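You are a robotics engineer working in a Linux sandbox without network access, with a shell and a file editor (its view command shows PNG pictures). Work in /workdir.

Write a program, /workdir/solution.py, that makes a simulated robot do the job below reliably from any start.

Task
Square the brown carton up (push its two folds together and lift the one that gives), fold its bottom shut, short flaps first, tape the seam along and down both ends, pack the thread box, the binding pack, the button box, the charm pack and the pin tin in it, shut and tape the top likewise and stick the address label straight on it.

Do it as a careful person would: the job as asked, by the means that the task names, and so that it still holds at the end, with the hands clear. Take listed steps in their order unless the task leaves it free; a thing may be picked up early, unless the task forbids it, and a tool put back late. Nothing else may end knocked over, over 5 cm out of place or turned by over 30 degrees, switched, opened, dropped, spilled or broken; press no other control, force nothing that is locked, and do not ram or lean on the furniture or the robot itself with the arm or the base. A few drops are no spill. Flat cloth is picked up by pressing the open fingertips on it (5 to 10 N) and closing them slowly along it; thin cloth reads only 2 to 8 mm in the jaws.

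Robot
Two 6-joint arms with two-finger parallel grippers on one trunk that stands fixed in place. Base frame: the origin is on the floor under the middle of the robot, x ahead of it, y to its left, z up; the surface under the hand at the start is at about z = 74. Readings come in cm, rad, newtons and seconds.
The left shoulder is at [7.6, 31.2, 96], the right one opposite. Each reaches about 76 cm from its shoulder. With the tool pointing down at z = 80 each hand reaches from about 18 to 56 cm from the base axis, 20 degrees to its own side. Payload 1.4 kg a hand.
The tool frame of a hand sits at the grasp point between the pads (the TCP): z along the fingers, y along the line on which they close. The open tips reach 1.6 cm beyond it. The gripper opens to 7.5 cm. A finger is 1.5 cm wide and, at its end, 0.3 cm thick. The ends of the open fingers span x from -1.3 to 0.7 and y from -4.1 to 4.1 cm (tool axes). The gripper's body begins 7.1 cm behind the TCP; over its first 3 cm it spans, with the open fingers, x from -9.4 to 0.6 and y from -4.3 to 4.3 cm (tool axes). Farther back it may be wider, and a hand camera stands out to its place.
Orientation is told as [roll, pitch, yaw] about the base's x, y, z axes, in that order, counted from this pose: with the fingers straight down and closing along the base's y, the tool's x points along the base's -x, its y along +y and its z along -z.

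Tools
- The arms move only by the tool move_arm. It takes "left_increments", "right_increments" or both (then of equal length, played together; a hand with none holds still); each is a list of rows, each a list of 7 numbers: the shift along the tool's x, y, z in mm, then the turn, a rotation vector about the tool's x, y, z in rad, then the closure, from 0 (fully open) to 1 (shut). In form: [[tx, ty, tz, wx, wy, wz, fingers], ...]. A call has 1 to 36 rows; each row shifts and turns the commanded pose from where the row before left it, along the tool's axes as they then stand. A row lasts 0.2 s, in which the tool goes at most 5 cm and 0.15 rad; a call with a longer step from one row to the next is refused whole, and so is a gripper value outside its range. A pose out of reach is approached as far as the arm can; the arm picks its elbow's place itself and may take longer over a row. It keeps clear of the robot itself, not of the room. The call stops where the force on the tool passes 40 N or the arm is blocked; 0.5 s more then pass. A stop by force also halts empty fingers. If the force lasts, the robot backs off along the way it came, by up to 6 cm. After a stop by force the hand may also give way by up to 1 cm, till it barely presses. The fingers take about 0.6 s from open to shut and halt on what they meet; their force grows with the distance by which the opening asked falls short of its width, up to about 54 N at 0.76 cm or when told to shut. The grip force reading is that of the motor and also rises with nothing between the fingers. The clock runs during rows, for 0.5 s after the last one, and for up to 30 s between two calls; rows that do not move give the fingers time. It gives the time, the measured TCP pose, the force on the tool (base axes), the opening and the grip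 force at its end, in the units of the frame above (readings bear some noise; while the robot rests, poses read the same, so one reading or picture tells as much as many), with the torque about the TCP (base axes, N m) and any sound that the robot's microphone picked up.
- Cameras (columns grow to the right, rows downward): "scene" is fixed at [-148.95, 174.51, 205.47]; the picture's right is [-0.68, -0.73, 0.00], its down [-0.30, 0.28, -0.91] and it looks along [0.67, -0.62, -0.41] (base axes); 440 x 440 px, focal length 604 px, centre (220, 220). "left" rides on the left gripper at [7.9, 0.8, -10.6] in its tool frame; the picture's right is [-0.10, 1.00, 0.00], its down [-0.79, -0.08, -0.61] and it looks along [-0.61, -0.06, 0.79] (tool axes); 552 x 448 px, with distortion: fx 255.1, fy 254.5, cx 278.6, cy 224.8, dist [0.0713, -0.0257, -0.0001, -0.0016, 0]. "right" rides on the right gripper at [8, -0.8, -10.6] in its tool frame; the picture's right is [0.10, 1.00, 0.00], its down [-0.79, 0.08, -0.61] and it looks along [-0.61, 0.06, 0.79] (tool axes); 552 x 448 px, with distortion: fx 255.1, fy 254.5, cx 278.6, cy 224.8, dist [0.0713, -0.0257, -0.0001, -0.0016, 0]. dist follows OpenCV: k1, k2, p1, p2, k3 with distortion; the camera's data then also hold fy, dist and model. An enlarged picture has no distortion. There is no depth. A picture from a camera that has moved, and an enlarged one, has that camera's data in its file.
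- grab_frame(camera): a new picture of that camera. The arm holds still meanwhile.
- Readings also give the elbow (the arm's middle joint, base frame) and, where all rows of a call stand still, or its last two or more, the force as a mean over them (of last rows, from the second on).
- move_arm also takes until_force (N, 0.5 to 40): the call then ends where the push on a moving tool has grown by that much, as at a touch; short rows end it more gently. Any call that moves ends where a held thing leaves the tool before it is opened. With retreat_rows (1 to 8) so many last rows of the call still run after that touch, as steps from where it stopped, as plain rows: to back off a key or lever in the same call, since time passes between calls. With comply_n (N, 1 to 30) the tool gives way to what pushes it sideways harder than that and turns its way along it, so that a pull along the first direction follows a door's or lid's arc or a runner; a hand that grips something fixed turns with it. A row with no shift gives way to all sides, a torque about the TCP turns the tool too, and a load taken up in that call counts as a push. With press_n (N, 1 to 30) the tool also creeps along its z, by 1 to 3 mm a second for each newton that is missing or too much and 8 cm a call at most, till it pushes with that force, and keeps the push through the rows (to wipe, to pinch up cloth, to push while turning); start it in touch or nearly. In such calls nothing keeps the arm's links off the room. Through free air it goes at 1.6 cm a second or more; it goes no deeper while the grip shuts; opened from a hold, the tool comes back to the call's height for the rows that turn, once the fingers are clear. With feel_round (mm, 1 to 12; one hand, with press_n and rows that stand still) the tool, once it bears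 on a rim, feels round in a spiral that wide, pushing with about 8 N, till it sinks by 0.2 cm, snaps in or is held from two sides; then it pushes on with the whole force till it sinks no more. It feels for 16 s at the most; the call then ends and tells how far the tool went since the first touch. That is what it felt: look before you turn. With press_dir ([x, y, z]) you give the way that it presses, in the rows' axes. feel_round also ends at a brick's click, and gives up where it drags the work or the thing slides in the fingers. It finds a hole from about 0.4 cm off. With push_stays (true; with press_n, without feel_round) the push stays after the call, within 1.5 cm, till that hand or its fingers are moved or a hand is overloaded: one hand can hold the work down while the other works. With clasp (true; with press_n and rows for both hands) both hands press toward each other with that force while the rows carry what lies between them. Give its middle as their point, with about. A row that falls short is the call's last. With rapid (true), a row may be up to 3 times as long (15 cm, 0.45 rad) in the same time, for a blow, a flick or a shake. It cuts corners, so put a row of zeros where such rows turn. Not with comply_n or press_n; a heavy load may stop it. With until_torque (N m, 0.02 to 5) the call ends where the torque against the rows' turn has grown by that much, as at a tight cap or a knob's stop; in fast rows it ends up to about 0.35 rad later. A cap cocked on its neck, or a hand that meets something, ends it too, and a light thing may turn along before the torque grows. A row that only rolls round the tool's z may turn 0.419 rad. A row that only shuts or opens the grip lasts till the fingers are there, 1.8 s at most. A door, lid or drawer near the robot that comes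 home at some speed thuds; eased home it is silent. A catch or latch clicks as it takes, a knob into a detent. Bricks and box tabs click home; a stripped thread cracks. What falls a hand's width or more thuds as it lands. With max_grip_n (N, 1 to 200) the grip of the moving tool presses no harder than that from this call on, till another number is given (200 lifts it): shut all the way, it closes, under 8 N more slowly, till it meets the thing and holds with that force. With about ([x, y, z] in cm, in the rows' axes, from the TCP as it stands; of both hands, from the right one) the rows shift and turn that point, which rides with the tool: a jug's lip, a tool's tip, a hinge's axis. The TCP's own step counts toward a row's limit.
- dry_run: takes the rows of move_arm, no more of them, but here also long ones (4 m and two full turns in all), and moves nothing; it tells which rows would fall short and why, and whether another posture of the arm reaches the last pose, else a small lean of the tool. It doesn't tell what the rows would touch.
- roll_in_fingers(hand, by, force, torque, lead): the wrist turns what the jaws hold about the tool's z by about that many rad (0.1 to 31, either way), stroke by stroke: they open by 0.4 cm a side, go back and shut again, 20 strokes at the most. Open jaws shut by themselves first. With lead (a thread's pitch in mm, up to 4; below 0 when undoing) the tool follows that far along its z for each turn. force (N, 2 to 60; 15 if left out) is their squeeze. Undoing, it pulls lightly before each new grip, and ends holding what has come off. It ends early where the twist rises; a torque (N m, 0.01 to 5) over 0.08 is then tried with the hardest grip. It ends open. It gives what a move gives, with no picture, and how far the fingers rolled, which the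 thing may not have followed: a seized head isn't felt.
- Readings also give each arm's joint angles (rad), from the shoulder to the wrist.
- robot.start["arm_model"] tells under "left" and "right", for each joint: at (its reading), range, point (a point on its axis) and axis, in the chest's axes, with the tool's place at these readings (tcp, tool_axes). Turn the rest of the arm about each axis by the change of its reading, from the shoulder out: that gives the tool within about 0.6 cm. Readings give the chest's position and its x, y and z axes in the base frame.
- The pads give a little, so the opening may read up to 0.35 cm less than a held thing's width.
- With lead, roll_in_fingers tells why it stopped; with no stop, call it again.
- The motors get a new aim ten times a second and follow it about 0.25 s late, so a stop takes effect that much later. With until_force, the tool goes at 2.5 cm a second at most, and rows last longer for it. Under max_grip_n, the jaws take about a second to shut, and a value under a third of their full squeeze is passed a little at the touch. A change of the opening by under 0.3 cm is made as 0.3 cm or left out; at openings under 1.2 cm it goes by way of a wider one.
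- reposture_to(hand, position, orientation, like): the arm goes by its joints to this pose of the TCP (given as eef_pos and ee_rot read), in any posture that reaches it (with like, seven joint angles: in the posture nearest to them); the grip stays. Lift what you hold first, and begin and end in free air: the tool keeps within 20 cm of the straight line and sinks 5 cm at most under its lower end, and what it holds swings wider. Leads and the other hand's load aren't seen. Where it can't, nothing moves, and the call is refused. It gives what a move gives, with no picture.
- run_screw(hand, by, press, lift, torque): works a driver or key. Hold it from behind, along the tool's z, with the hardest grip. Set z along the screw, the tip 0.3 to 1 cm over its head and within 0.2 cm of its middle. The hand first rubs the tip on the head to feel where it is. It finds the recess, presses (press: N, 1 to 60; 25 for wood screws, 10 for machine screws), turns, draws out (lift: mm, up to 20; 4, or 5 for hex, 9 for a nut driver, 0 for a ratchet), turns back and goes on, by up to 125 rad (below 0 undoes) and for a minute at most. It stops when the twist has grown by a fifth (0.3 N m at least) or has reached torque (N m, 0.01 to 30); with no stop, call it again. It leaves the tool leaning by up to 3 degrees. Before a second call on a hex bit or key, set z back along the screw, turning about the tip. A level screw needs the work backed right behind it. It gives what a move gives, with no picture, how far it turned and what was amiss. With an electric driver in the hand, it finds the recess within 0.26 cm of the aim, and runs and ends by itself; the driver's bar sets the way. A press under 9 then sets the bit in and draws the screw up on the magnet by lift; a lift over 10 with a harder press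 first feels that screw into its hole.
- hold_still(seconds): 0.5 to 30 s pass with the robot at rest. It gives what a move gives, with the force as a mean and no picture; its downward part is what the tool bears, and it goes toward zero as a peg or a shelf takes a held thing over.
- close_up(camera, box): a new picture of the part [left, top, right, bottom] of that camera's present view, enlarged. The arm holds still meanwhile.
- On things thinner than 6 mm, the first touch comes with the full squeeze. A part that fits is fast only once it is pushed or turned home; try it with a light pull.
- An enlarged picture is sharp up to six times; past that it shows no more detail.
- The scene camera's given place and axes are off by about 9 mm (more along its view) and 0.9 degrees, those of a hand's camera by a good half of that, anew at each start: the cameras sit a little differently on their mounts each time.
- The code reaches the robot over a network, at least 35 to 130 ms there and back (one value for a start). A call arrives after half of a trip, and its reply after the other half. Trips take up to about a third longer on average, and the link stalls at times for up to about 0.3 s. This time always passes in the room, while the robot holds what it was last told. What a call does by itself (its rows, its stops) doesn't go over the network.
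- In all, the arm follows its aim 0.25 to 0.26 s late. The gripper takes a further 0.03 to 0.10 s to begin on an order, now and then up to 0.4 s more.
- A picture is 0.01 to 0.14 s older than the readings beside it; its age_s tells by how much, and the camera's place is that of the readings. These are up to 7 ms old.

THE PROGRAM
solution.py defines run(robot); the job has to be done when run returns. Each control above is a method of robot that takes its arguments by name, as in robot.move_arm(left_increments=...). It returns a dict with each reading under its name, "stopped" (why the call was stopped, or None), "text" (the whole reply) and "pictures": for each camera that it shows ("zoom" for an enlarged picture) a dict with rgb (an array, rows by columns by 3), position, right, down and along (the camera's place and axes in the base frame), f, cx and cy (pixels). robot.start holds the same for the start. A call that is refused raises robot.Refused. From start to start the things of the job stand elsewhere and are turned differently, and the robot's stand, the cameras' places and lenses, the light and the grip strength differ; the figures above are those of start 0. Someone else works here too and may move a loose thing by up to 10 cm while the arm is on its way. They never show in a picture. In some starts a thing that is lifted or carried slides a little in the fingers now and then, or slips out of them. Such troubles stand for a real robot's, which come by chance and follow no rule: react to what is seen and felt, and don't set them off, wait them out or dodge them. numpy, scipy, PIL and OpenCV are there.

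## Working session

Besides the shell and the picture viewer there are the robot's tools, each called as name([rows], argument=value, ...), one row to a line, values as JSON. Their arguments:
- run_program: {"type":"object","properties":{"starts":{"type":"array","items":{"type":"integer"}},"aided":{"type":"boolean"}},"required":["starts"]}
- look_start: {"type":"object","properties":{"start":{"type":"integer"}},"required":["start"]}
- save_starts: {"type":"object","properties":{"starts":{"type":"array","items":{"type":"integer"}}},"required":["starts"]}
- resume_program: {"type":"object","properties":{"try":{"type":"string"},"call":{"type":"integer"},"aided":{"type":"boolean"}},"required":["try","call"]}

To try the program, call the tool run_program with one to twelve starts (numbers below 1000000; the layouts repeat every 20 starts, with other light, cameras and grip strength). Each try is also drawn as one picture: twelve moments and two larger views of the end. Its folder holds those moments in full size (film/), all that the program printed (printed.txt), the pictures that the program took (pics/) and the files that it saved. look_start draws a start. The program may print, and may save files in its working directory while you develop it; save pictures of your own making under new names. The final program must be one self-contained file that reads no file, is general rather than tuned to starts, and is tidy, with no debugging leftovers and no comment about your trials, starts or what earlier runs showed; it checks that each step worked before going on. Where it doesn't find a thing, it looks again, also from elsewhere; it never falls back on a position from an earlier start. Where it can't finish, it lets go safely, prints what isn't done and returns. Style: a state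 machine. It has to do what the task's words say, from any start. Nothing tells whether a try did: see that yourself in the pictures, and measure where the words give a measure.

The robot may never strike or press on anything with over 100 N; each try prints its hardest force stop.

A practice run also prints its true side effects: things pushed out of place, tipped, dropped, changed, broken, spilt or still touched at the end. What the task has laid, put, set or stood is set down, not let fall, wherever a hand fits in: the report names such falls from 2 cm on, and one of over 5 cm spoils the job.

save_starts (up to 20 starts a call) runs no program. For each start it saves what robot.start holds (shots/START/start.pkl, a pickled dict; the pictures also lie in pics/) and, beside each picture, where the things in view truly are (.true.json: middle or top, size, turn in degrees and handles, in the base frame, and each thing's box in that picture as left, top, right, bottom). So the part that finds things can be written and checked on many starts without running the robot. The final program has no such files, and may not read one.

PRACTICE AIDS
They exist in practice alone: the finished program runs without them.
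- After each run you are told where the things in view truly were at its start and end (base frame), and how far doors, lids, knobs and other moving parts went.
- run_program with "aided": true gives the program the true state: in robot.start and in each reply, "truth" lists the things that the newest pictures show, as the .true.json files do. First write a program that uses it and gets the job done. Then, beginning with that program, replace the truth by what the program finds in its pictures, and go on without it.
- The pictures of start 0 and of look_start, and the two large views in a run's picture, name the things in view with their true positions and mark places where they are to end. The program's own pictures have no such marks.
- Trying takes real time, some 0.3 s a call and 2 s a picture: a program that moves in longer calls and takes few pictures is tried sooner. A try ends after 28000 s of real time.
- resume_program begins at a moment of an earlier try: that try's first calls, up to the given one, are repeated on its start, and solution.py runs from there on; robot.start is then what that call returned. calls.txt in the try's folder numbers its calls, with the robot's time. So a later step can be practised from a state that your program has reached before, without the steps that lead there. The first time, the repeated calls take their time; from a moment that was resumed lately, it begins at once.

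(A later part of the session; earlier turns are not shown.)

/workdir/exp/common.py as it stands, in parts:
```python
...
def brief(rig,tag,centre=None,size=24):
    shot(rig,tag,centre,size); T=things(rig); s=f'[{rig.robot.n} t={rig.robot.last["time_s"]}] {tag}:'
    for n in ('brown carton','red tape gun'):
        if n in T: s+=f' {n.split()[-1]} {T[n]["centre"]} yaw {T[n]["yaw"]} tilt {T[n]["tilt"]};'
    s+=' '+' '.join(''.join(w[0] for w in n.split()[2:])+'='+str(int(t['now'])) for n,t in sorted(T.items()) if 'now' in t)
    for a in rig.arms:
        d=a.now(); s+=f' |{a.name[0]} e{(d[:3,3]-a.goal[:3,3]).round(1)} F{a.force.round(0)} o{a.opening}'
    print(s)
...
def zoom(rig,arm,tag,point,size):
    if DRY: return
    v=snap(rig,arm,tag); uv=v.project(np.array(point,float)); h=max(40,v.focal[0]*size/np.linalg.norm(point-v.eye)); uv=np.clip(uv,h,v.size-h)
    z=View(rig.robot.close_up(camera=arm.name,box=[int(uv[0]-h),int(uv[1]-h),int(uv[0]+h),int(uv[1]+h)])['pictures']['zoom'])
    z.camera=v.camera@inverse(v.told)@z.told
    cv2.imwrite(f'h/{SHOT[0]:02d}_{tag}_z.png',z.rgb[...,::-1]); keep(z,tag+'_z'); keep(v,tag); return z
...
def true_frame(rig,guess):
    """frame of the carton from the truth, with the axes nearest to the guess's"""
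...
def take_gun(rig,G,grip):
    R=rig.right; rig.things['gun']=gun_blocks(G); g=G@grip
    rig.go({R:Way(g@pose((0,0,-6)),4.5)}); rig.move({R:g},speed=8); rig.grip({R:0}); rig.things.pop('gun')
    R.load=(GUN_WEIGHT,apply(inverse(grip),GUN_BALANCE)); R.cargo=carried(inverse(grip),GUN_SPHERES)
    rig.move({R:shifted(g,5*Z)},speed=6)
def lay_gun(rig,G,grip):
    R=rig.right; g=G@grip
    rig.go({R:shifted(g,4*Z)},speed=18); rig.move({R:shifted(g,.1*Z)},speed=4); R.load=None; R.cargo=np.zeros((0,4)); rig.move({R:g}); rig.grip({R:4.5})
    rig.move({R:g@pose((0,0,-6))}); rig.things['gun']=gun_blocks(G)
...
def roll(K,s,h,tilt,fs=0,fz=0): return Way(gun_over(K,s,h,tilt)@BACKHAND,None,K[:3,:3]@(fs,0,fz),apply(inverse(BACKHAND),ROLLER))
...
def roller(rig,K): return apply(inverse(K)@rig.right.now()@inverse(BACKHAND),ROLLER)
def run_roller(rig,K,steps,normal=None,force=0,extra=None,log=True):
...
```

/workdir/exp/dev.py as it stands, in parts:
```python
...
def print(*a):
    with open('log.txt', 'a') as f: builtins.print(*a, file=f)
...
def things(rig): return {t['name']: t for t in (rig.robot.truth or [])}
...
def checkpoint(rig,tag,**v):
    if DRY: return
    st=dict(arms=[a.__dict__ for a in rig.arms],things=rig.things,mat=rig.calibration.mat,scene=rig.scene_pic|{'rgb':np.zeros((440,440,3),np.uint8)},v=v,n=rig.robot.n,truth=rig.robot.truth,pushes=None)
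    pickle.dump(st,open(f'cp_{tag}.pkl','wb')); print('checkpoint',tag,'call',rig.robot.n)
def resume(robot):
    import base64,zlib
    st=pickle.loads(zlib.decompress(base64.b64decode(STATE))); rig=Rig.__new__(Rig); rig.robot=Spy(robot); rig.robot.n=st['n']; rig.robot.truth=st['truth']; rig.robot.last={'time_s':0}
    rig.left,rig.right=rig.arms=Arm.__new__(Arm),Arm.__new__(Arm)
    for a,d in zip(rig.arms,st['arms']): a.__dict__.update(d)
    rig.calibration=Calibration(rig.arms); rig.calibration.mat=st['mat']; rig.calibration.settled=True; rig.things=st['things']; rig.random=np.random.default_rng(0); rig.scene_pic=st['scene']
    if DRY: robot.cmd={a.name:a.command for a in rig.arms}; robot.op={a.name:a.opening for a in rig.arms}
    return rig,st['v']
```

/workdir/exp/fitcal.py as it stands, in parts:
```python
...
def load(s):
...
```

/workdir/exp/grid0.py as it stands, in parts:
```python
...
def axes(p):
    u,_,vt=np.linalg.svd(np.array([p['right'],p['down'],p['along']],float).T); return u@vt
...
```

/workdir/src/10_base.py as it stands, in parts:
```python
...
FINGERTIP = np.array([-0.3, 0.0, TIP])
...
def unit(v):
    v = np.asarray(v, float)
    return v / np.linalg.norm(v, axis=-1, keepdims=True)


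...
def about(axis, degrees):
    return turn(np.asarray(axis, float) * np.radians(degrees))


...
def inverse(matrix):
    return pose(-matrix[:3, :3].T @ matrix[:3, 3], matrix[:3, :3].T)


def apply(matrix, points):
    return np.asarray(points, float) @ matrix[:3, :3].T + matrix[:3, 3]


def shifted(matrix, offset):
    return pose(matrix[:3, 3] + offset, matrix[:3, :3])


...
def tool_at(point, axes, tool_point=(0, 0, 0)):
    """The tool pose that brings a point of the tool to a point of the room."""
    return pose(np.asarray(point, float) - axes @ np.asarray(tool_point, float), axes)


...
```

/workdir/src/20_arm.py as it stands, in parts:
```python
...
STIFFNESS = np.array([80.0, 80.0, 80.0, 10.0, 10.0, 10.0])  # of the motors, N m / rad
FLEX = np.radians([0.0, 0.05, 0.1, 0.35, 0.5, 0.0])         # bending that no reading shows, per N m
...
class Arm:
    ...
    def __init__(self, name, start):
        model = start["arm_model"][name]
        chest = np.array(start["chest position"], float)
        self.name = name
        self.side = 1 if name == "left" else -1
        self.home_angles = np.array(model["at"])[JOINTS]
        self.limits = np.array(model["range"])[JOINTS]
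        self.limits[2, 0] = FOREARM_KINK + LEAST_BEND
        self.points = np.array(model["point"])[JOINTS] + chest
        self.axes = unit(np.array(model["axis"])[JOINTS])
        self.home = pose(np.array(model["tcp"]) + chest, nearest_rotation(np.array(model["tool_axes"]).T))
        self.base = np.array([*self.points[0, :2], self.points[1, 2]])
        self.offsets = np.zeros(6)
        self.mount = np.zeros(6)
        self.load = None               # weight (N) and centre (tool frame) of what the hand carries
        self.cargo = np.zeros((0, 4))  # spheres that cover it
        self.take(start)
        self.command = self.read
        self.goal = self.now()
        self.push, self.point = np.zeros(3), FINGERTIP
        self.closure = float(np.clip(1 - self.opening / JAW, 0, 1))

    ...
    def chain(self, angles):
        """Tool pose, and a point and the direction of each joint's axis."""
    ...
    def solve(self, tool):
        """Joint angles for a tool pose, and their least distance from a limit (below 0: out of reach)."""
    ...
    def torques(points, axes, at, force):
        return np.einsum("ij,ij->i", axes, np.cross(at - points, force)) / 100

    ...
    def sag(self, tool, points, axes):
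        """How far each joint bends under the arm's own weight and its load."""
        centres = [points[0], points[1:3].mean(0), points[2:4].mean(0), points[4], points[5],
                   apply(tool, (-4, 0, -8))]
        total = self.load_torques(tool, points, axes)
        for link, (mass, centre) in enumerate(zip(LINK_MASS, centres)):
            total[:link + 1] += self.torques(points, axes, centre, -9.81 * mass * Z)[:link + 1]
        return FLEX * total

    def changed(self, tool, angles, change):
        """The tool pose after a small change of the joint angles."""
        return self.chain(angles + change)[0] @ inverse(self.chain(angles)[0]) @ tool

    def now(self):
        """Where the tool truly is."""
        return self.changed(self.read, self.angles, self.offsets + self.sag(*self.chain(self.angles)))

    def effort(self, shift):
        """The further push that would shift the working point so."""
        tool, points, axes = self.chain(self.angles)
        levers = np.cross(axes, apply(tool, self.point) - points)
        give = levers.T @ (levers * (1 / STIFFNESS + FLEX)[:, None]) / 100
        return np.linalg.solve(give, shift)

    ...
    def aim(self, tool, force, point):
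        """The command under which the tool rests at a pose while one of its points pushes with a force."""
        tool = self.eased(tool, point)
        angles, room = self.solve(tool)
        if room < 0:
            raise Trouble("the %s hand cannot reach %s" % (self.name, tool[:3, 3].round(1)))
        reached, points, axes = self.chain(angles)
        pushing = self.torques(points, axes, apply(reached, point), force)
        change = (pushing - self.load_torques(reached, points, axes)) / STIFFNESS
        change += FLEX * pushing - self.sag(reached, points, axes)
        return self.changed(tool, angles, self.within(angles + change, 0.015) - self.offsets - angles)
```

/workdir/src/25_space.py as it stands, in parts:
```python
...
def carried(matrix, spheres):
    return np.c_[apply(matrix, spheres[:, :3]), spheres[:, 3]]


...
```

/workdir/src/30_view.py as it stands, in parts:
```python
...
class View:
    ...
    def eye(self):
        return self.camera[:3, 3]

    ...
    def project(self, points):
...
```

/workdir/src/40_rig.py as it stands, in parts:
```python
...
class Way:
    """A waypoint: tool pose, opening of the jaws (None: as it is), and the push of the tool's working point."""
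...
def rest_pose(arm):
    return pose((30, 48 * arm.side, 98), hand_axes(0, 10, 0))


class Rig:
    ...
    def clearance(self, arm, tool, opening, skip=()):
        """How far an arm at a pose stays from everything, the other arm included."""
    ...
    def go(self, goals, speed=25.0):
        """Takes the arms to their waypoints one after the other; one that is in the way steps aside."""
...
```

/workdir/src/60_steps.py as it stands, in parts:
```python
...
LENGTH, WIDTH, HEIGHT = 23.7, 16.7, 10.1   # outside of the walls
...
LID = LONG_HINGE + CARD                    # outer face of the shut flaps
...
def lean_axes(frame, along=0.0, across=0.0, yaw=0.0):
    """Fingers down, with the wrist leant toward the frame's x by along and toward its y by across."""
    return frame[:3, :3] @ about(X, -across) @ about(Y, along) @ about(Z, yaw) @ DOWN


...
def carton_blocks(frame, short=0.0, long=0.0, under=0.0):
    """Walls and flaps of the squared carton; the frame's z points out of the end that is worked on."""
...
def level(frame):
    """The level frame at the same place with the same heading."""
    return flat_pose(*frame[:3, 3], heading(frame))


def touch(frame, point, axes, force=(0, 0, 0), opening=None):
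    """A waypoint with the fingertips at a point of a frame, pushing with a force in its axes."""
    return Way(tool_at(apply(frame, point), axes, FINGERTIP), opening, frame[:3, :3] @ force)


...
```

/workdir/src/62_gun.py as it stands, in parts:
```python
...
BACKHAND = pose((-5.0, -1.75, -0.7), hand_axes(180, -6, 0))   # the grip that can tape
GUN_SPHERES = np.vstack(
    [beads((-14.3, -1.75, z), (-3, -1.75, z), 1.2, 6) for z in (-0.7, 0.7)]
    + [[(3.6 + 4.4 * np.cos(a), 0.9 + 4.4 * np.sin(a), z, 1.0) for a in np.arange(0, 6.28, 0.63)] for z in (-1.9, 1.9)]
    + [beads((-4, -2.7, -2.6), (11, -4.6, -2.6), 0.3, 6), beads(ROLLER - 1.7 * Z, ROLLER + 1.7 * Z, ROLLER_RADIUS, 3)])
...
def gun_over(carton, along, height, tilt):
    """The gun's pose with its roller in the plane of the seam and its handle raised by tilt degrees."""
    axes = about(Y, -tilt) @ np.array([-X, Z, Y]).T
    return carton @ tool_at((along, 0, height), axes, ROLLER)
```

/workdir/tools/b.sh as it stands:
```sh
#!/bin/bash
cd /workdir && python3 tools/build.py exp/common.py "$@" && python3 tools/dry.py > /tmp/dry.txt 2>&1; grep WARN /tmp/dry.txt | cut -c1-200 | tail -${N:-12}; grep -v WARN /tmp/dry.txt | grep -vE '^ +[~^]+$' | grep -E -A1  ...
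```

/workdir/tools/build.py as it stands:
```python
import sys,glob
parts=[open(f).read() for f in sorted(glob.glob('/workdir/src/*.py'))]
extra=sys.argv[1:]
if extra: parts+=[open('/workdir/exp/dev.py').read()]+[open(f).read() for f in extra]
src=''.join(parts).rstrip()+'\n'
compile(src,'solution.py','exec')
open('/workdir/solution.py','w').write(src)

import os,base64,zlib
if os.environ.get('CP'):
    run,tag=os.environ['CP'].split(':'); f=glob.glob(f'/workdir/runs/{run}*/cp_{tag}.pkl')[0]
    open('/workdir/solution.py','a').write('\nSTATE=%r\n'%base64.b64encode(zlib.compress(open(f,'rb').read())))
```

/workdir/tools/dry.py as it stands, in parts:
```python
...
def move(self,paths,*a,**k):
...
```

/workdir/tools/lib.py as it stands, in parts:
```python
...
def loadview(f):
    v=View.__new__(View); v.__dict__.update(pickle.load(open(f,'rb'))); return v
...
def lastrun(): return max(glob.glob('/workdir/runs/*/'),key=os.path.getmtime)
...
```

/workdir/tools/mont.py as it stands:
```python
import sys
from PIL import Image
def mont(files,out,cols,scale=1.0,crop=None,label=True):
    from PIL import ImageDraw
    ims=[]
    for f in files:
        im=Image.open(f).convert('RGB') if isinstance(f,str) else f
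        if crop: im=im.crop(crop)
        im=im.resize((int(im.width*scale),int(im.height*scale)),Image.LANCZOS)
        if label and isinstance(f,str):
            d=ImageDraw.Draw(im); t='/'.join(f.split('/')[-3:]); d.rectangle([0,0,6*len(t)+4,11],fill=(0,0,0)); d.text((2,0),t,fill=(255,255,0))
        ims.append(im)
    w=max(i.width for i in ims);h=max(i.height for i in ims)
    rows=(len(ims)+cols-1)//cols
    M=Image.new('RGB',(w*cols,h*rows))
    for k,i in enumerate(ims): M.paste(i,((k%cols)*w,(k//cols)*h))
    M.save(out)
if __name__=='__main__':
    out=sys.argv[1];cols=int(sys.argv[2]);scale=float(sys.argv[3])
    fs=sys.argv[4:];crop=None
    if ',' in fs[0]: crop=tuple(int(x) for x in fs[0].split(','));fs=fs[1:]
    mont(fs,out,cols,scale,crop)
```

View /workdir/v/a.png

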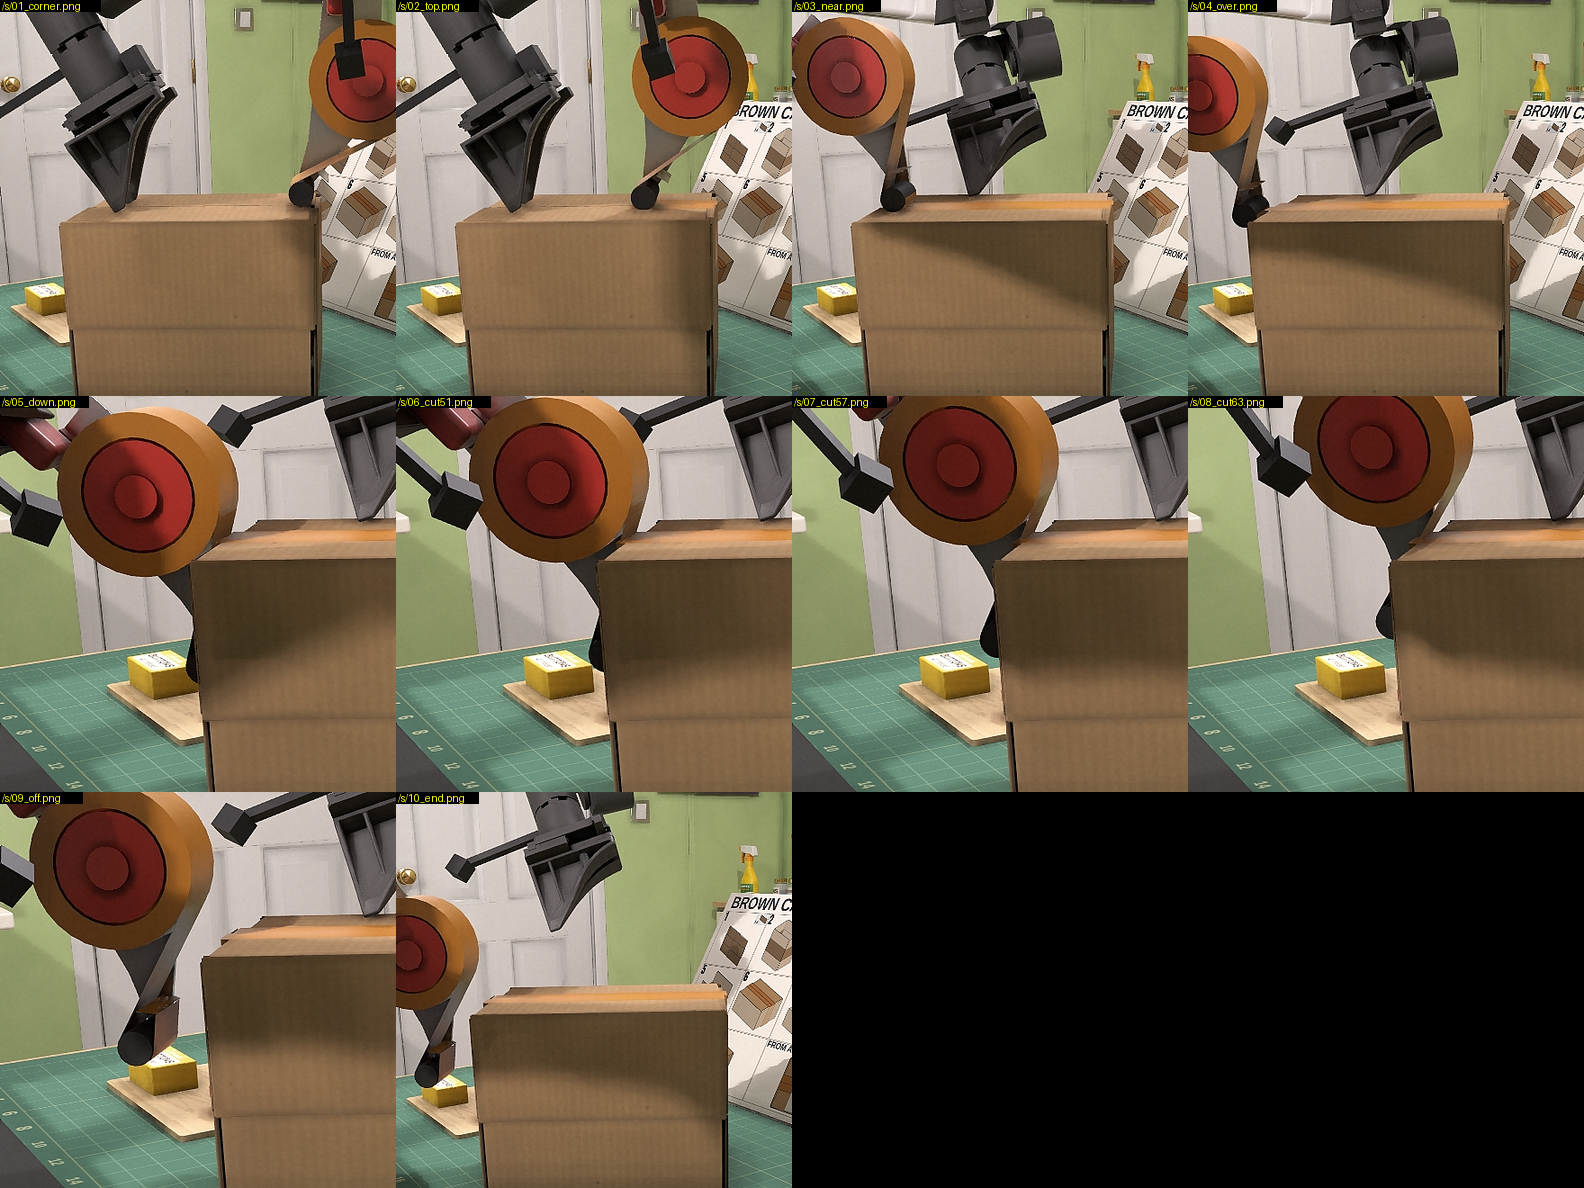

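```bash
cd /workdir
cat > exp/e21.py <<'E'
def eye_pose(arm,eye,target,spin=0):
    """tool pose whose camera sits at eye and looks at target"""
    best=None
    along=np.array([-.61,-.06*arm.side,.79]); d=unit(np.array(target,float)-eye)
    for sp in range(0,360,10):
        A=Rotation.align_vectors([d],[along])[0].as_matrix(); A=about(d,sp)@A; T=tool_at(eye,A,(8,.8*arm.side,-10.6)); m=min(arm.solve(T)[1]*10,RIG.clearance(arm,T,0)/2)
        if best is None or m>best[0]: best=(m,T)
    print('eye',best[0]); return best[1]
def run(robot):
    global RIG
    rig,v=resume(robot); RIG=rig; L,R=rig.arms; K=level(true_frame(rig,v['K'])); rig.things['carton']=carton_blocks(K,90,90)
    rig.go({L:rest_pose(L)}); lay_gun(rig,PARK,BACKHAND); K=level(true_frame(rig,K)); checkpoint(rig,'taped',K=K)
    rig.go({L:Way(eye_pose(L,apply(K,(24,-8,18)),apply(K,(11,0,2))),0)}); zoom(rig,L,'near',apply(K,(12,0,2)),9); rig.go({L:rest_pose(L)})
    rig.go({R:Way(eye_pose(R,apply(K,(-22,10,18)),apply(K,(-11,0,2))),0)}); zoom(rig,R,'far',apply(K,(-12,0,2)),9)
    rig.go({R:Way(eye_pose(R,apply(K,(0,4,28)),apply(K,(0,0,5))),0)}); zoom(rig,R,'top',apply(K,(0,0,5)),13)
E
CP=039:end tools/b.sh exp/e21.py; grep -E 'no way|eye' /tmp/dry/log.txt
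```

```text
dry ok, t=53
eye 1.968475029875144
eye 1.6613815772154552
eye 3.8736780839570417
```

resume_program(try="039_start16", call=158, aided=true)

```text
start 16: the program ran to its end; ended at 342 s after 18 calls; force stops 0; side effects: none; picture: runs/040_start16/film.png
truly, at the start (base frame, cm): brown carton middle [39.5, -8.5, 74.2], turned -90.0 degrees; thread box middle [56.0, 25.0, 76.1], turned -90.0 degrees; brown carton inside top [35.0, -8.5, 82.3], turned -90.0 degrees; binding pack middle [47.0, 25.0, 75.6], turned -90.0 degrees; button box middle [38.0, 26.0, 75.9], turned -90.0 degrees; charm pack middle [53.0, 14.3, 75.8], turned -90.0 degrees; pin tin middle [41.0, 14.5, 75.7], turned -90.0 degrees; address label middle [59.9, -31.0, 81.5], turned -90.0 degrees; brown carton front bottom flap middle [30.4, -8.5, 74.2], turned to 0.0 degrees (shut 90.0, open 0.0); brown carton left bottom flap middle [30.8, -5.0, 74.8], turned to 0.0 degrees (shut 90.0, open 0.0); brown carton left wall middle [39.5, -5.0, 74.8], turned to 2.0 degrees (shut 90.0, open 0.0); brown carton back bottom flap middle [30.4, -24.5, 75.1], turned to 0.0 degrees (shut 90.0, open 0.0); order board middle [47.0, 20.5, 74.3], turned -90.0 degrees; brown carton back wall middle [39.5, -24.5, 75.1], turned to 178.0 degrees (shut 90.0, open 0.0); brown carton right bottom flap middle [30.8, -28.0, 74.5], turned to -0.0 degrees (shut 90.0, open 0.0); brown carton right wall middle [39.5, -28.0, 74.5], turned to 2.0 degrees (shut 90.0, open 0.0)
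truly, at the end (base frame, cm): brown carton middle [39.4, -15.6, 87.1], turned -34.0 degrees; thread box middle [56.0, 25.0, 76.1], turned -90.0 degrees; brown carton inside top [44.0, -8.8, 91.6], turned -34.0 degrees; binding pack middle [47.0, 25.0, 75.6], turned -90.0 degrees; button box middle [38.0, 26.0, 75.9], turned -90.0 degrees; charm pack middle [53.0, 14.3, 75.8], turned -90.0 degrees; pin tin middle [41.0, 14.5, 75.7], turned -90.0 degrees; address label middle [59.9, -31.0, 81.5], turned -90.0 degrees; brown carton front bottom flap middle [41.7, -12.2, 92.2], turned to 90.2 degrees (shut 90.0, open 0.0); brown carton back bottom flap middle [46.7, -5.6, 92.2], turned to 90.3 degrees (shut 90.0, open 0.0); brown carton left bottom flap middle [37.9, -4.7, 91.8], turned to 90.0 degrees (shut 90.0, open 0.0); brown carton right bottom flap middle [50.5, -13.1, 91.8], turned to 90.0 degrees (shut 90.0, open 0.0); brown carton back wall middle [49.0, -2.3, 87.1], turned to 91.4 degrees (shut 90.0, open 0.0); brown carton left wall middle [34.6, -2.3, 87.1], turned to 88.6 degrees (shut 90.0, open 0.0); brown carton right wall middle [53.9, -15.5, 87.1], turned to 88.6 degrees (shut 90.0, open 0.0); brown carton front top flap middle [39.5, -15.5, 78.0], turned to 0.5 degrees (shut 90.0, open 0.0)
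truly, parts that move: brown carton front bottom flap turns from 90 (shut) to 0 (open) degrees: 0 at the start, 0 to 90.3 on the way, 90.2 at the end; brown carton left bottom flap turns from 90 (shut) to 0 (open) degrees: 0 at the start, 0 to 90.3 on the way, 90 at the end; brown carton left wall turns from 90 (shut) to 0 (open) degrees: 2 at the start, 2 to 88.6 on the way, 88.6 at the end; brown carton back bottom flap turns from 90 (shut) to 0 (open) degrees: 0 at the start, 0 to 90.3 on the way, 90.3 at the end; brown carton back wall turns from 90 (shut) to 0 (open) degrees: 178 at the start, 91.4 to 178 on the way, 91.4 at the end; brown carton right bottom flap turns from 90 (shut) to 0 (open) degrees: -0 at the start, -0 to 90.4 on the way, 90 at the end; brown carton right wall turns from 90 (shut) to 0 (open) degrees: 2 at the start, 2 to 88.6 on the way, 88.6 at the end; brown carton left top flap turns from 90 (shut) to 0 (open) degrees: -0 at the start, -0 to -0 on the way, -0 at the end
```

```bash
cd /workdir && D=$(ls -td runs/*/|head -1); cat $D/log.txt; python3 tools/mont.py v/a.png 3 1 $(ls $D/h/*[^z].png) $(ls $D/h/*_z.png)
```

```text
checkpoint taped call 165
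eye 1.9693335396092548
eye 1.6620347027176303
eye 3.7666799075401913
```

View /workdir/v/a.png

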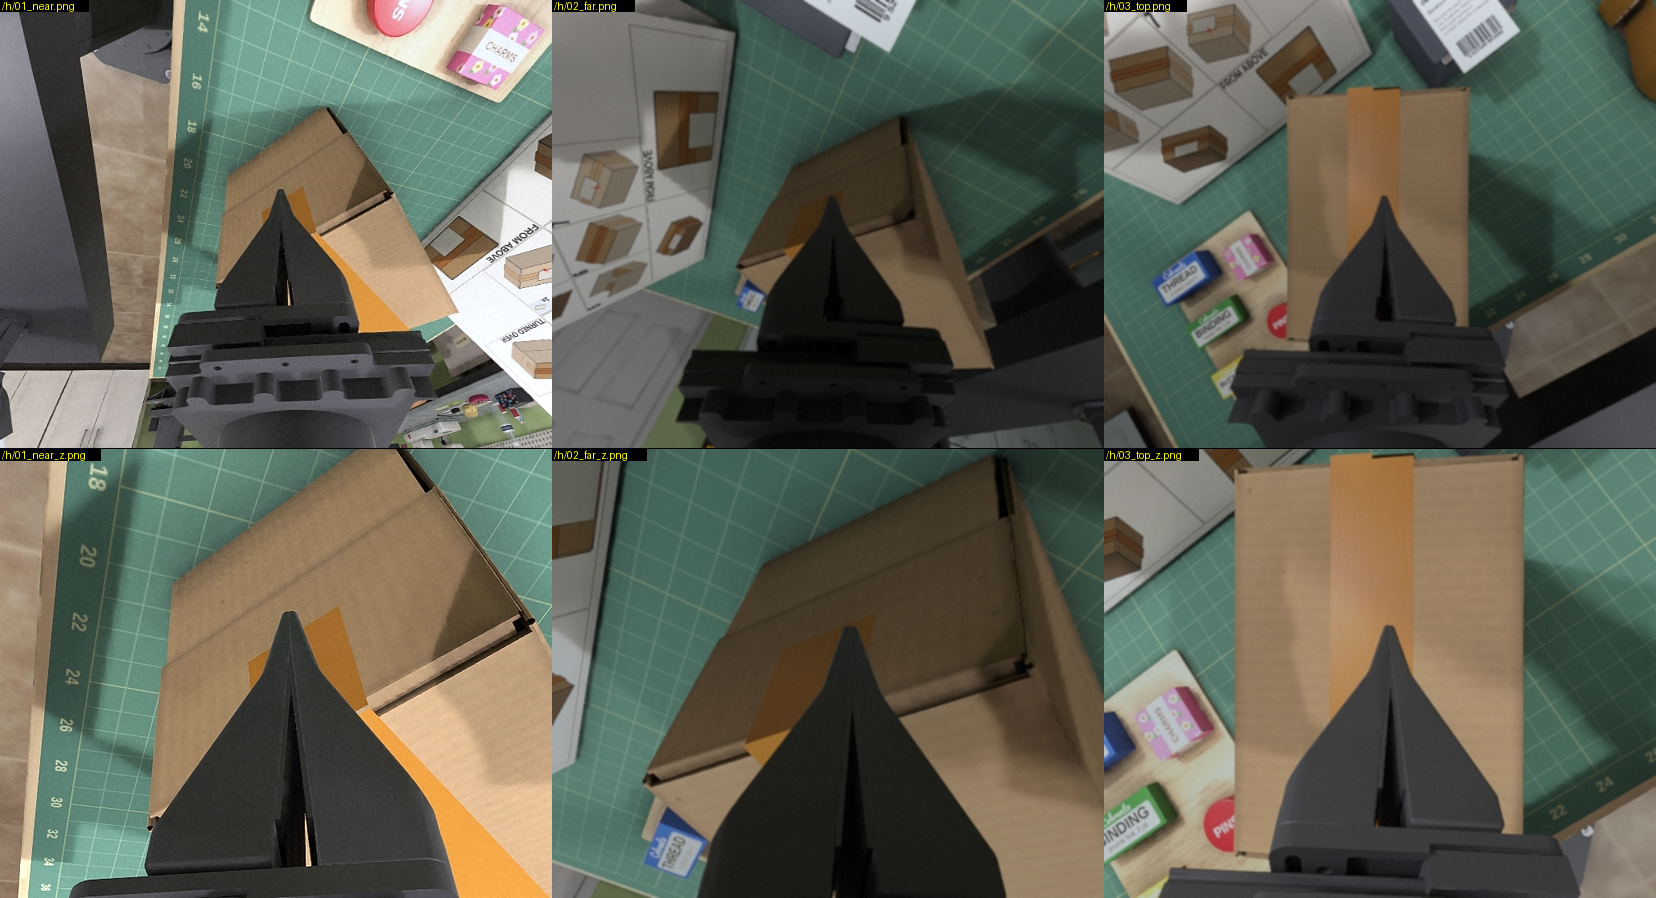

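```bash
cd /workdir && cat >> tools/lib.py <<'E'
def plane(v,F,u0,u1,w0,w1,res=30,axes=(0,1),off=0):
    us=np.arange(u0,u1,1/res); ws=np.arange(w1,w0,-1/res); U,W=np.meshgrid(us,ws); P=np.full(U.shape+(3,),float(off)); P[...,axes[0]]=U; P[...,axes[1]]=W
    uv=v.project(apply(F,P)).astype(np.float32); im=cv2.remap(v.rgb,uv[...,0],uv[...,1],cv2.INTER_CUBIC)[...,::-1].copy()
    for x in np.arange(np.ceil(u0),u1):
        cv2.putText(im,'%g'%x,(int((x-u0)*res)-8,12),0,.35,(0,255,255))
        for y in np.arange(np.ceil(w0),w1): cv2.circle(im,(int(round((x-u0)*res)),int(round((w1-y)*res))),1,(255,255,0),-1)
    for y in np.arange(np.ceil(w0),w1): cv2.putText(im,'%g'%y,(0,int((w1-y)*res)+4),0,.35,(0,255,255))
    return im
E
python3 - <<'E'
exec(open('/workdir/tools/lib.py').read())
D='/workdir/runs/040_start16/'; K=pickle.load(open(D+'cp_taped.pkl','rb'))['v']['K']
a=plane(loadview(D+'k/near_z.pkl'),K,-9,9,-7,7,30,(1,2),11.85); b=plane(loadview(D+'k/far_z.pkl'),K,-9,9,-7,7,30,(1,2),-11.85)
cv2.imwrite('/workdir/v/a.png',np.hstack([a,b]))
E
```

```text
(no output)
```

View /workdir/v/a.png

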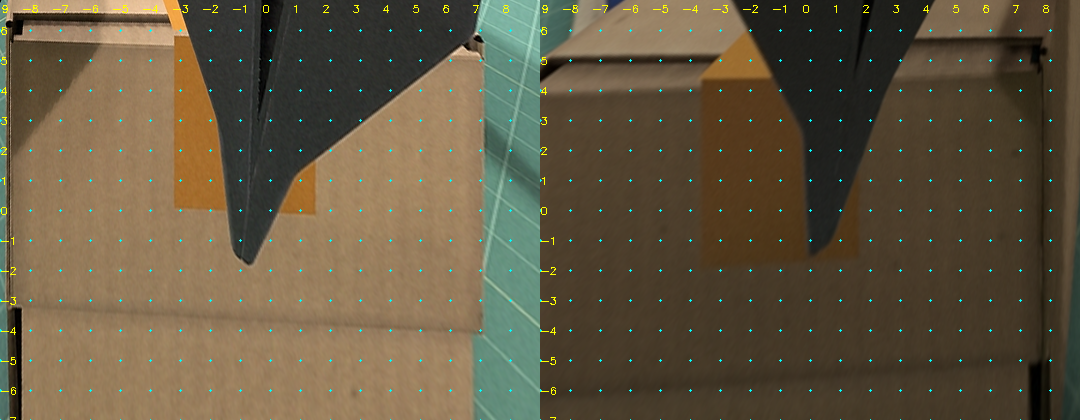

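```bash
cd /workdir && python3 - <<'E'
p='src/20_arm.py'; s=open(p).read()
s=s.replace("        self.cargo = np.zeros((0, 4))  # spheres that cover it\n","        self.cargo = np.zeros((0, 4))  # spheres that cover it\n        self.flex = FLEX\n        self.push, self.point = np.zeros(3), FINGERTIP\n")
s=s.replace("        self.goal = self.now()\n        self.push, self.point = np.zeros(3), FINGERTIP\n","        self.goal = self.now()\n")
s=s.replace("return FLEX * total","return self.flex * total").replace("(1 / STIFFNESS + FLEX)","(1 / STIFFNESS + self.flex)").replace("change += FLEX * pushing","change += self.flex * pushing")
s=s.replace('''        return self.changed(self.read, self.angles, self.offsets + self.sag(*self.chain(self.angles)))''','''        tool, points, axes = self.chain(self.angles)
        bent = self.sag(tool, points, axes) - self.flex * self.torques(points, axes, apply(tool, self.point), self.push)
        return self.changed(self.read, self.angles, self.offsets + bent)''')
open(p,'w').write(s)
p='exp/dev.py'; s=open(p).read()
s=s.replace("a.__dict__.update(d)","a.flex=FLEX; a.__dict__.update(d)")
open(p,'w').write(s)
p='exp/common.py'; s=open(p).read()
s=s.replace("R.cargo=carried(inverse(grip),GUN_SPHERES)\n","R.cargo=carried(inverse(grip),GUN_SPHERES); R.flex=FLEX+np.radians([0,0,0,0,0,1.5])\n").replace("R.load=None; R.cargo=np.zeros((0,4));","R.load=None; R.flex=FLEX; R.cargo=np.zeros((0,4));")
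s+=open('exp/e21.py').read().split('def run')[0].replace('RIG','rig').replace('def eye_pose(arm','def eye_pose(rig,arm').replace("d=unit(np.array(target,float)-eye)","d=unit(np.array(target,float)-eye)").replace("along=np.array([-.61,-.06*arm.side,.79])","along=unit([-.3,-.06*arm.side,.95])")
open(p,'w').write(s)
E
cat > exp/e22.py <<'E'
def run(robot):
    rig,v=resume(robot); L,R=rig.arms; K=v['K']; R.flex=FLEX+np.radians([0,0,0,0,0,1.5])
    E=LENGTH/2+1.2; T=LID+1.2; c=apply(K,(E,0,2)); b=lambda t,c=c,s=12: brief(rig,t,c,s); x=K[:3,:3]@(1.3,0,0)
    rig.move({L:[Way(L.goal),shifted(L.goal,K[:3,:3]@(3,-3,4))]},speed=6)
    ax=lean_axes(K,16,-47,173); rig.go({L:touch(K,(1.8,-6.3,LID+3),ax,opening=0)}); rig.move({L:[touch(K,(1.8,-6.3,LID+.4),ax,(0,0,-f)) for f in(0,18)]},speed=4)
    x=run_roller(rig,K,[(-1.5,T,76),(1.5,T,68),(4.5,T,59),(7.5,T,51),(10,T,45)],-Z,9,x)
    x=run_roller(rig,K,[(10.6,T,45)],-Z,1,x*.5)
    x=run_roller(rig,K,[(E+.5,T-.2,43),(E+.5,LID-.8,42)],None,0,x); checkpoint(rig,'over',K=K)
    x=run_roller(rig,K,[(E,LID-h,42) for h in(2,4.2,6.4)],-X,6,-1.5*Z); b('down')
    for t in(47,52,57,62,67,72):
        reach=max(1.2,-(apply(gun_over(np.eye(4),0,0,t),(13,-2.6,0)))[0])
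        w=roll(K,LENGTH/2+reach,LID-6.4,t,-6); w.push=w.push+x; r=rig.move({R:w},speed=3,spin=15); g=inverse(K)@R.now()@inverse(BACKHAND); print(t,roller(rig,K),'blade',apply(g,(13,-2.6,0)),'tilt',np.degrees(np.arctan2(-g[2,0],-g[0,0])),K[:3,:3].T@R.force)
        if 'snap' in r['text']: break
    b('cut'); rig.move({R:roll(K,E+4,LID-6,58)},speed=3)
    rig.move({L:[Way(L.goal),shifted(L.goal,(0,5,6))]},speed=6); K=level(true_frame(rig,K)); rig.things['carton']=carton_blocks(K,90,90); rig.go({L:rest_pose(L)}); rig.go({R:roll(K,-5,LID+8,70)})
    rig.go({L:Way(eye_pose(rig,L,apply(K,(27,-5,17)),apply(K,(11,0,2))),0)}); zoom(rig,L,'near',apply(K,(12,0,2)),9); checkpoint(rig,'x',K=K)
E
CP=039:top tools/b.sh exp/e22.py; grep -E 'no way|eye' /tmp/dry/log.txt
cat > tools/leg.py <<'E'
exec(open('/workdir/tools/lib.py').read())
D=lastrun(); K=pickle.load(open(D+'cp_x.pkl','rb'))['v']['K']
a=plane(loadview(D+'k/near_z.pkl'),K,-9,9,-7,7,30,(1,2),11.85); S=[cv2.resize(cv2.imread(f),(420,420)) for f in sorted(glob.glob(D+'s/*.png'))[-3:]]
cv2.imwrite('/workdir/v/a.png',np.hstack([a]+S)); os.system(f"cut -c1-200 {D}log.txt | sed -E 's/[blfr]tf=[-0-9]*//g;s/gun.\\[[^;]*;//'; tail -3 {D}printed.txt")
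E
```

```text
WARN [('run', 1060)] {'left eased6': -0.7}
dry ok, t=65
eye 3.1311907953555207
```

resume_program(try="039_start16", call=129, aided=true)

```text
start 16: the program ran to its end; ended at 300 s after 26 calls; force stops 0; side effects: kit gun is still touched; picture: runs/041_start16/film.png
truly, at the start (base frame, cm): brown carton middle [39.5, -8.5, 74.2], turned -90.0 degrees; thread box middle [56.0, 25.0, 76.1], turned -90.0 degrees; brown carton inside top [35.0, -8.5, 82.3], turned -90.0 degrees; binding pack middle [47.0, 25.0, 75.6], turned -90.0 degrees; button box middle [38.0, 26.0, 75.9], turned -90.0 degrees; charm pack middle [53.0, 14.3, 75.8], turned -90.0 degrees; pin tin middle [41.0, 14.5, 75.7], turned -90.0 degrees; address label middle [59.9, -31.0, 81.5], turned -90.0 degrees; brown carton front bottom flap middle [30.4, -8.5, 74.2], turned to 0.0 degrees (shut 90.0, open 0.0); brown carton left bottom flap middle [30.8, -5.0, 74.8], turned to 0.0 degrees (shut 90.0, open 0.0); brown carton left wall middle [39.5, -5.0, 74.8], turned to 2.0 degrees (shut 90.0, open 0.0); brown carton back bottom flap middle [30.4, -24.5, 75.1], turned to 0.0 degrees (shut 90.0, open 0.0); order board middle [47.0, 20.5, 74.3], turned -90.0 degrees; brown carton back wall middle [39.5, -24.5, 75.1], turned to 178.0 degrees (shut 90.0, open 0.0); brown carton right bottom flap middle [30.8, -28.0, 74.5], turned to -0.0 degrees (shut 90.0, open 0.0); brown carton right wall middle [39.5, -28.0, 74.5], turned to 2.0 degrees (shut 90.0, open 0.0)
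truly, at the end (base frame, cm): brown carton middle [38.1, -15.0, 87.1], turned -37.0 degrees; brown carton inside top [43.1, -8.5, 91.6], turned -37.0 degrees; button box middle [38.0, 26.0, 75.9], turned -90.0 degrees; address label middle [59.9, -31.0, 81.5], turned -90.0 degrees; red tape gun middle [46.8, -12.1, 115.4], turned -36.0 degrees; brown carton left bottom flap middle [37.1, -4.0, 91.8], turned to 90.0 degrees (shut 90.0, open 0.0); brown carton left wall middle [33.9, -1.5, 87.1], turned to 88.6 degrees (shut 90.0, open 0.0); brown carton front bottom flap middle [40.6, -11.8, 92.2], turned to 90.3 degrees (shut 90.0, open 0.0); brown carton back bottom flap middle [45.9, -5.4, 92.2], turned to 90.3 degrees (shut 90.0, open 0.0); brown carton left top flap middle [33.9, -1.5, 78.4], turned to -0.0 degrees (shut 90.0, open 0.0); brown carton back wall middle [48.3, -2.2, 87.1], turned to 91.4 degrees (shut 90.0, open 0.0); brown carton right bottom flap middle [49.3, -13.1, 91.8], turned to 90.0 degrees (shut 90.0, open 0.0); brown carton front top flap middle [38.2, -14.9, 78.0], turned to 1.0 degrees (shut 90.0, open 0.0); brown carton right wall middle [52.5, -15.7, 87.1], turned to 88.6 degrees (shut 90.0, open 0.0); brown carton right top flap middle [52.5, -15.7, 78.4], turned to -0.0 degrees (shut 90.0, open 0.0); order board middle [47.0, 20.5, 74.3], turned -90.0 degrees
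truly, parts that move: brown carton front bottom flap turns from 90 (shut) to 0 (open) degrees: 0 at the start, 0 to 90.3 on the way, 90.3 at the end; brown carton left bottom flap turns from 90 (shut) to 0 (open) degrees: 0 at the start, 0 to 90.3 on the way, 90 at the end; brown carton left wall turns from 90 (shut) to 0 (open) degrees: 2 at the start, 2 to 88.6 on the way, 88.6 at the end; brown carton back bottom flap turns from 90 (shut) to 0 (open) degrees: 0 at the start, 0 to 90.3 on the way, 90.3 at the end; brown carton back wall turns from 90 (shut) to 0 (open) degrees: 178 at the start, 91.4 to 178 on the way, 91.4 at the end; brown carton right bottom flap turns from 90 (shut) to 0 (open) degrees: -0 at the start, -0 to 90.4 on the way, 90 at the end; brown carton right wall turns from 90 (shut) to 0 (open) degrees: 2 at the start, 2 to 88.6 on the way, 88.6 at the end; brown carton left top flap turns from 90 (shut) to 0 (open) degrees: -0 at the start, -0 to -0 on the way, -0 at the end
```

```bash
cd /workdir && python3 tools/leg.py
```

```text
   ! 133 heard: rip, rip
    roll [-1.5  6.6 76. ] [-1.6 -0.6  7.1] extra [1.6 1.9 1.4] F [-2.  0.  8.] 2.18
   ! 134 heard: rip
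    roll [ 1.5  6.6 68. ] [ 1.4 -0.3  7.2] extra [1.9 2.9 2.2] F [-2. -1.  6.] 2.18
   ! 135 heard: rip, rip
    roll [ 4.5  6.6 59. ] [ 4.2 -0.1  7.1] extra [2.5 3.7 2.9] F [-2. -0.  4.] 2.18
   ! 136 heard: rip
    roll [ 7.5  6.6 51. ] [7.  0.3 7.1] extra [3.1 4.  3.2] F [-1.  0.  4.] 2.18
    roll [ 7.5  6.6 51. ] [7.  0.3 7.1] extra [3.3 3.9 3.2] F [-0. -0.  5.] 2.18
   ! 138 heard: rip
    roll [10.   6.6 45. ] [9.9 0.3 7.1] extra [2.7 2.8 2.5] F [-0. -1.  5.] 2.18
   ! 139 heard: rip
    roll [10.6  6.6 45. ] [10.9  0.   6.5] extra [0.9 0.9 0.9] F [-1. -1. -4.] 2.18
    roll [13.6  6.4 43. ] [13.8 -0.1  6.5] extra [0.7 0.7 0.7] F [-1.  1. -6.] 2.18
    roll [13.6  4.6 42. ] [13.9 -0.4  4.8] extra [0.8 1.3 0.9] F [-0.  0. -3.] 2.18
checkpoint over call 141
   ! 142 heard: rip
    roll [13.   3.4 42. ] [13.6 -0.4  3.1] extra [ 1.2  1.8 -0.3] F [ 5.  0. -3.] 2.18
   ! 143 heard: rip
    roll [13.   1.2 42. ] [13.6 -0.3  1.2] extra [2.2 3.1 0.6] F [ 6. -0. -2.] 2.18
    roll [13. -1. 42.] [13.7  0.1 -1.3] extra [2.2 3.1 0.7] F [ 5.  0. -2.] 2.18
[145 t=270.7] down: carton [38.1, -14.9, 87.1] yaw -37.0 tilt 90;  bbf=90  bw=91 fbf=90  lbf=90  lw=88 rbf=90 rw=88 |l e[0.  0.  0.2] F[-1. -0. 1
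47 [13.63  0.2  -1.44] blade [12.57  0.21  1.05] tilt 48.239796401886686 [ 4.4   0.81 -4.9 ]
   ! 147 heard: snap
52 [13.63 -0.04 -1.  ] blade [12.41 -0.05  1.41] tilt 52.06158682892786 [ 9.    0.02 -4.6 ]
[148 t=273.3] cut: carton [38.2, -14.9, 87.1] yaw -37.0 tilt 90;  bbf=90  bw=91 fbf=90  lbf=90  lw=88 rbf=90 rw=88 |l e[0.  0.  0.2] F[-1. -1. 1
eye 3.120232316832992
checkpoint x call 155
```

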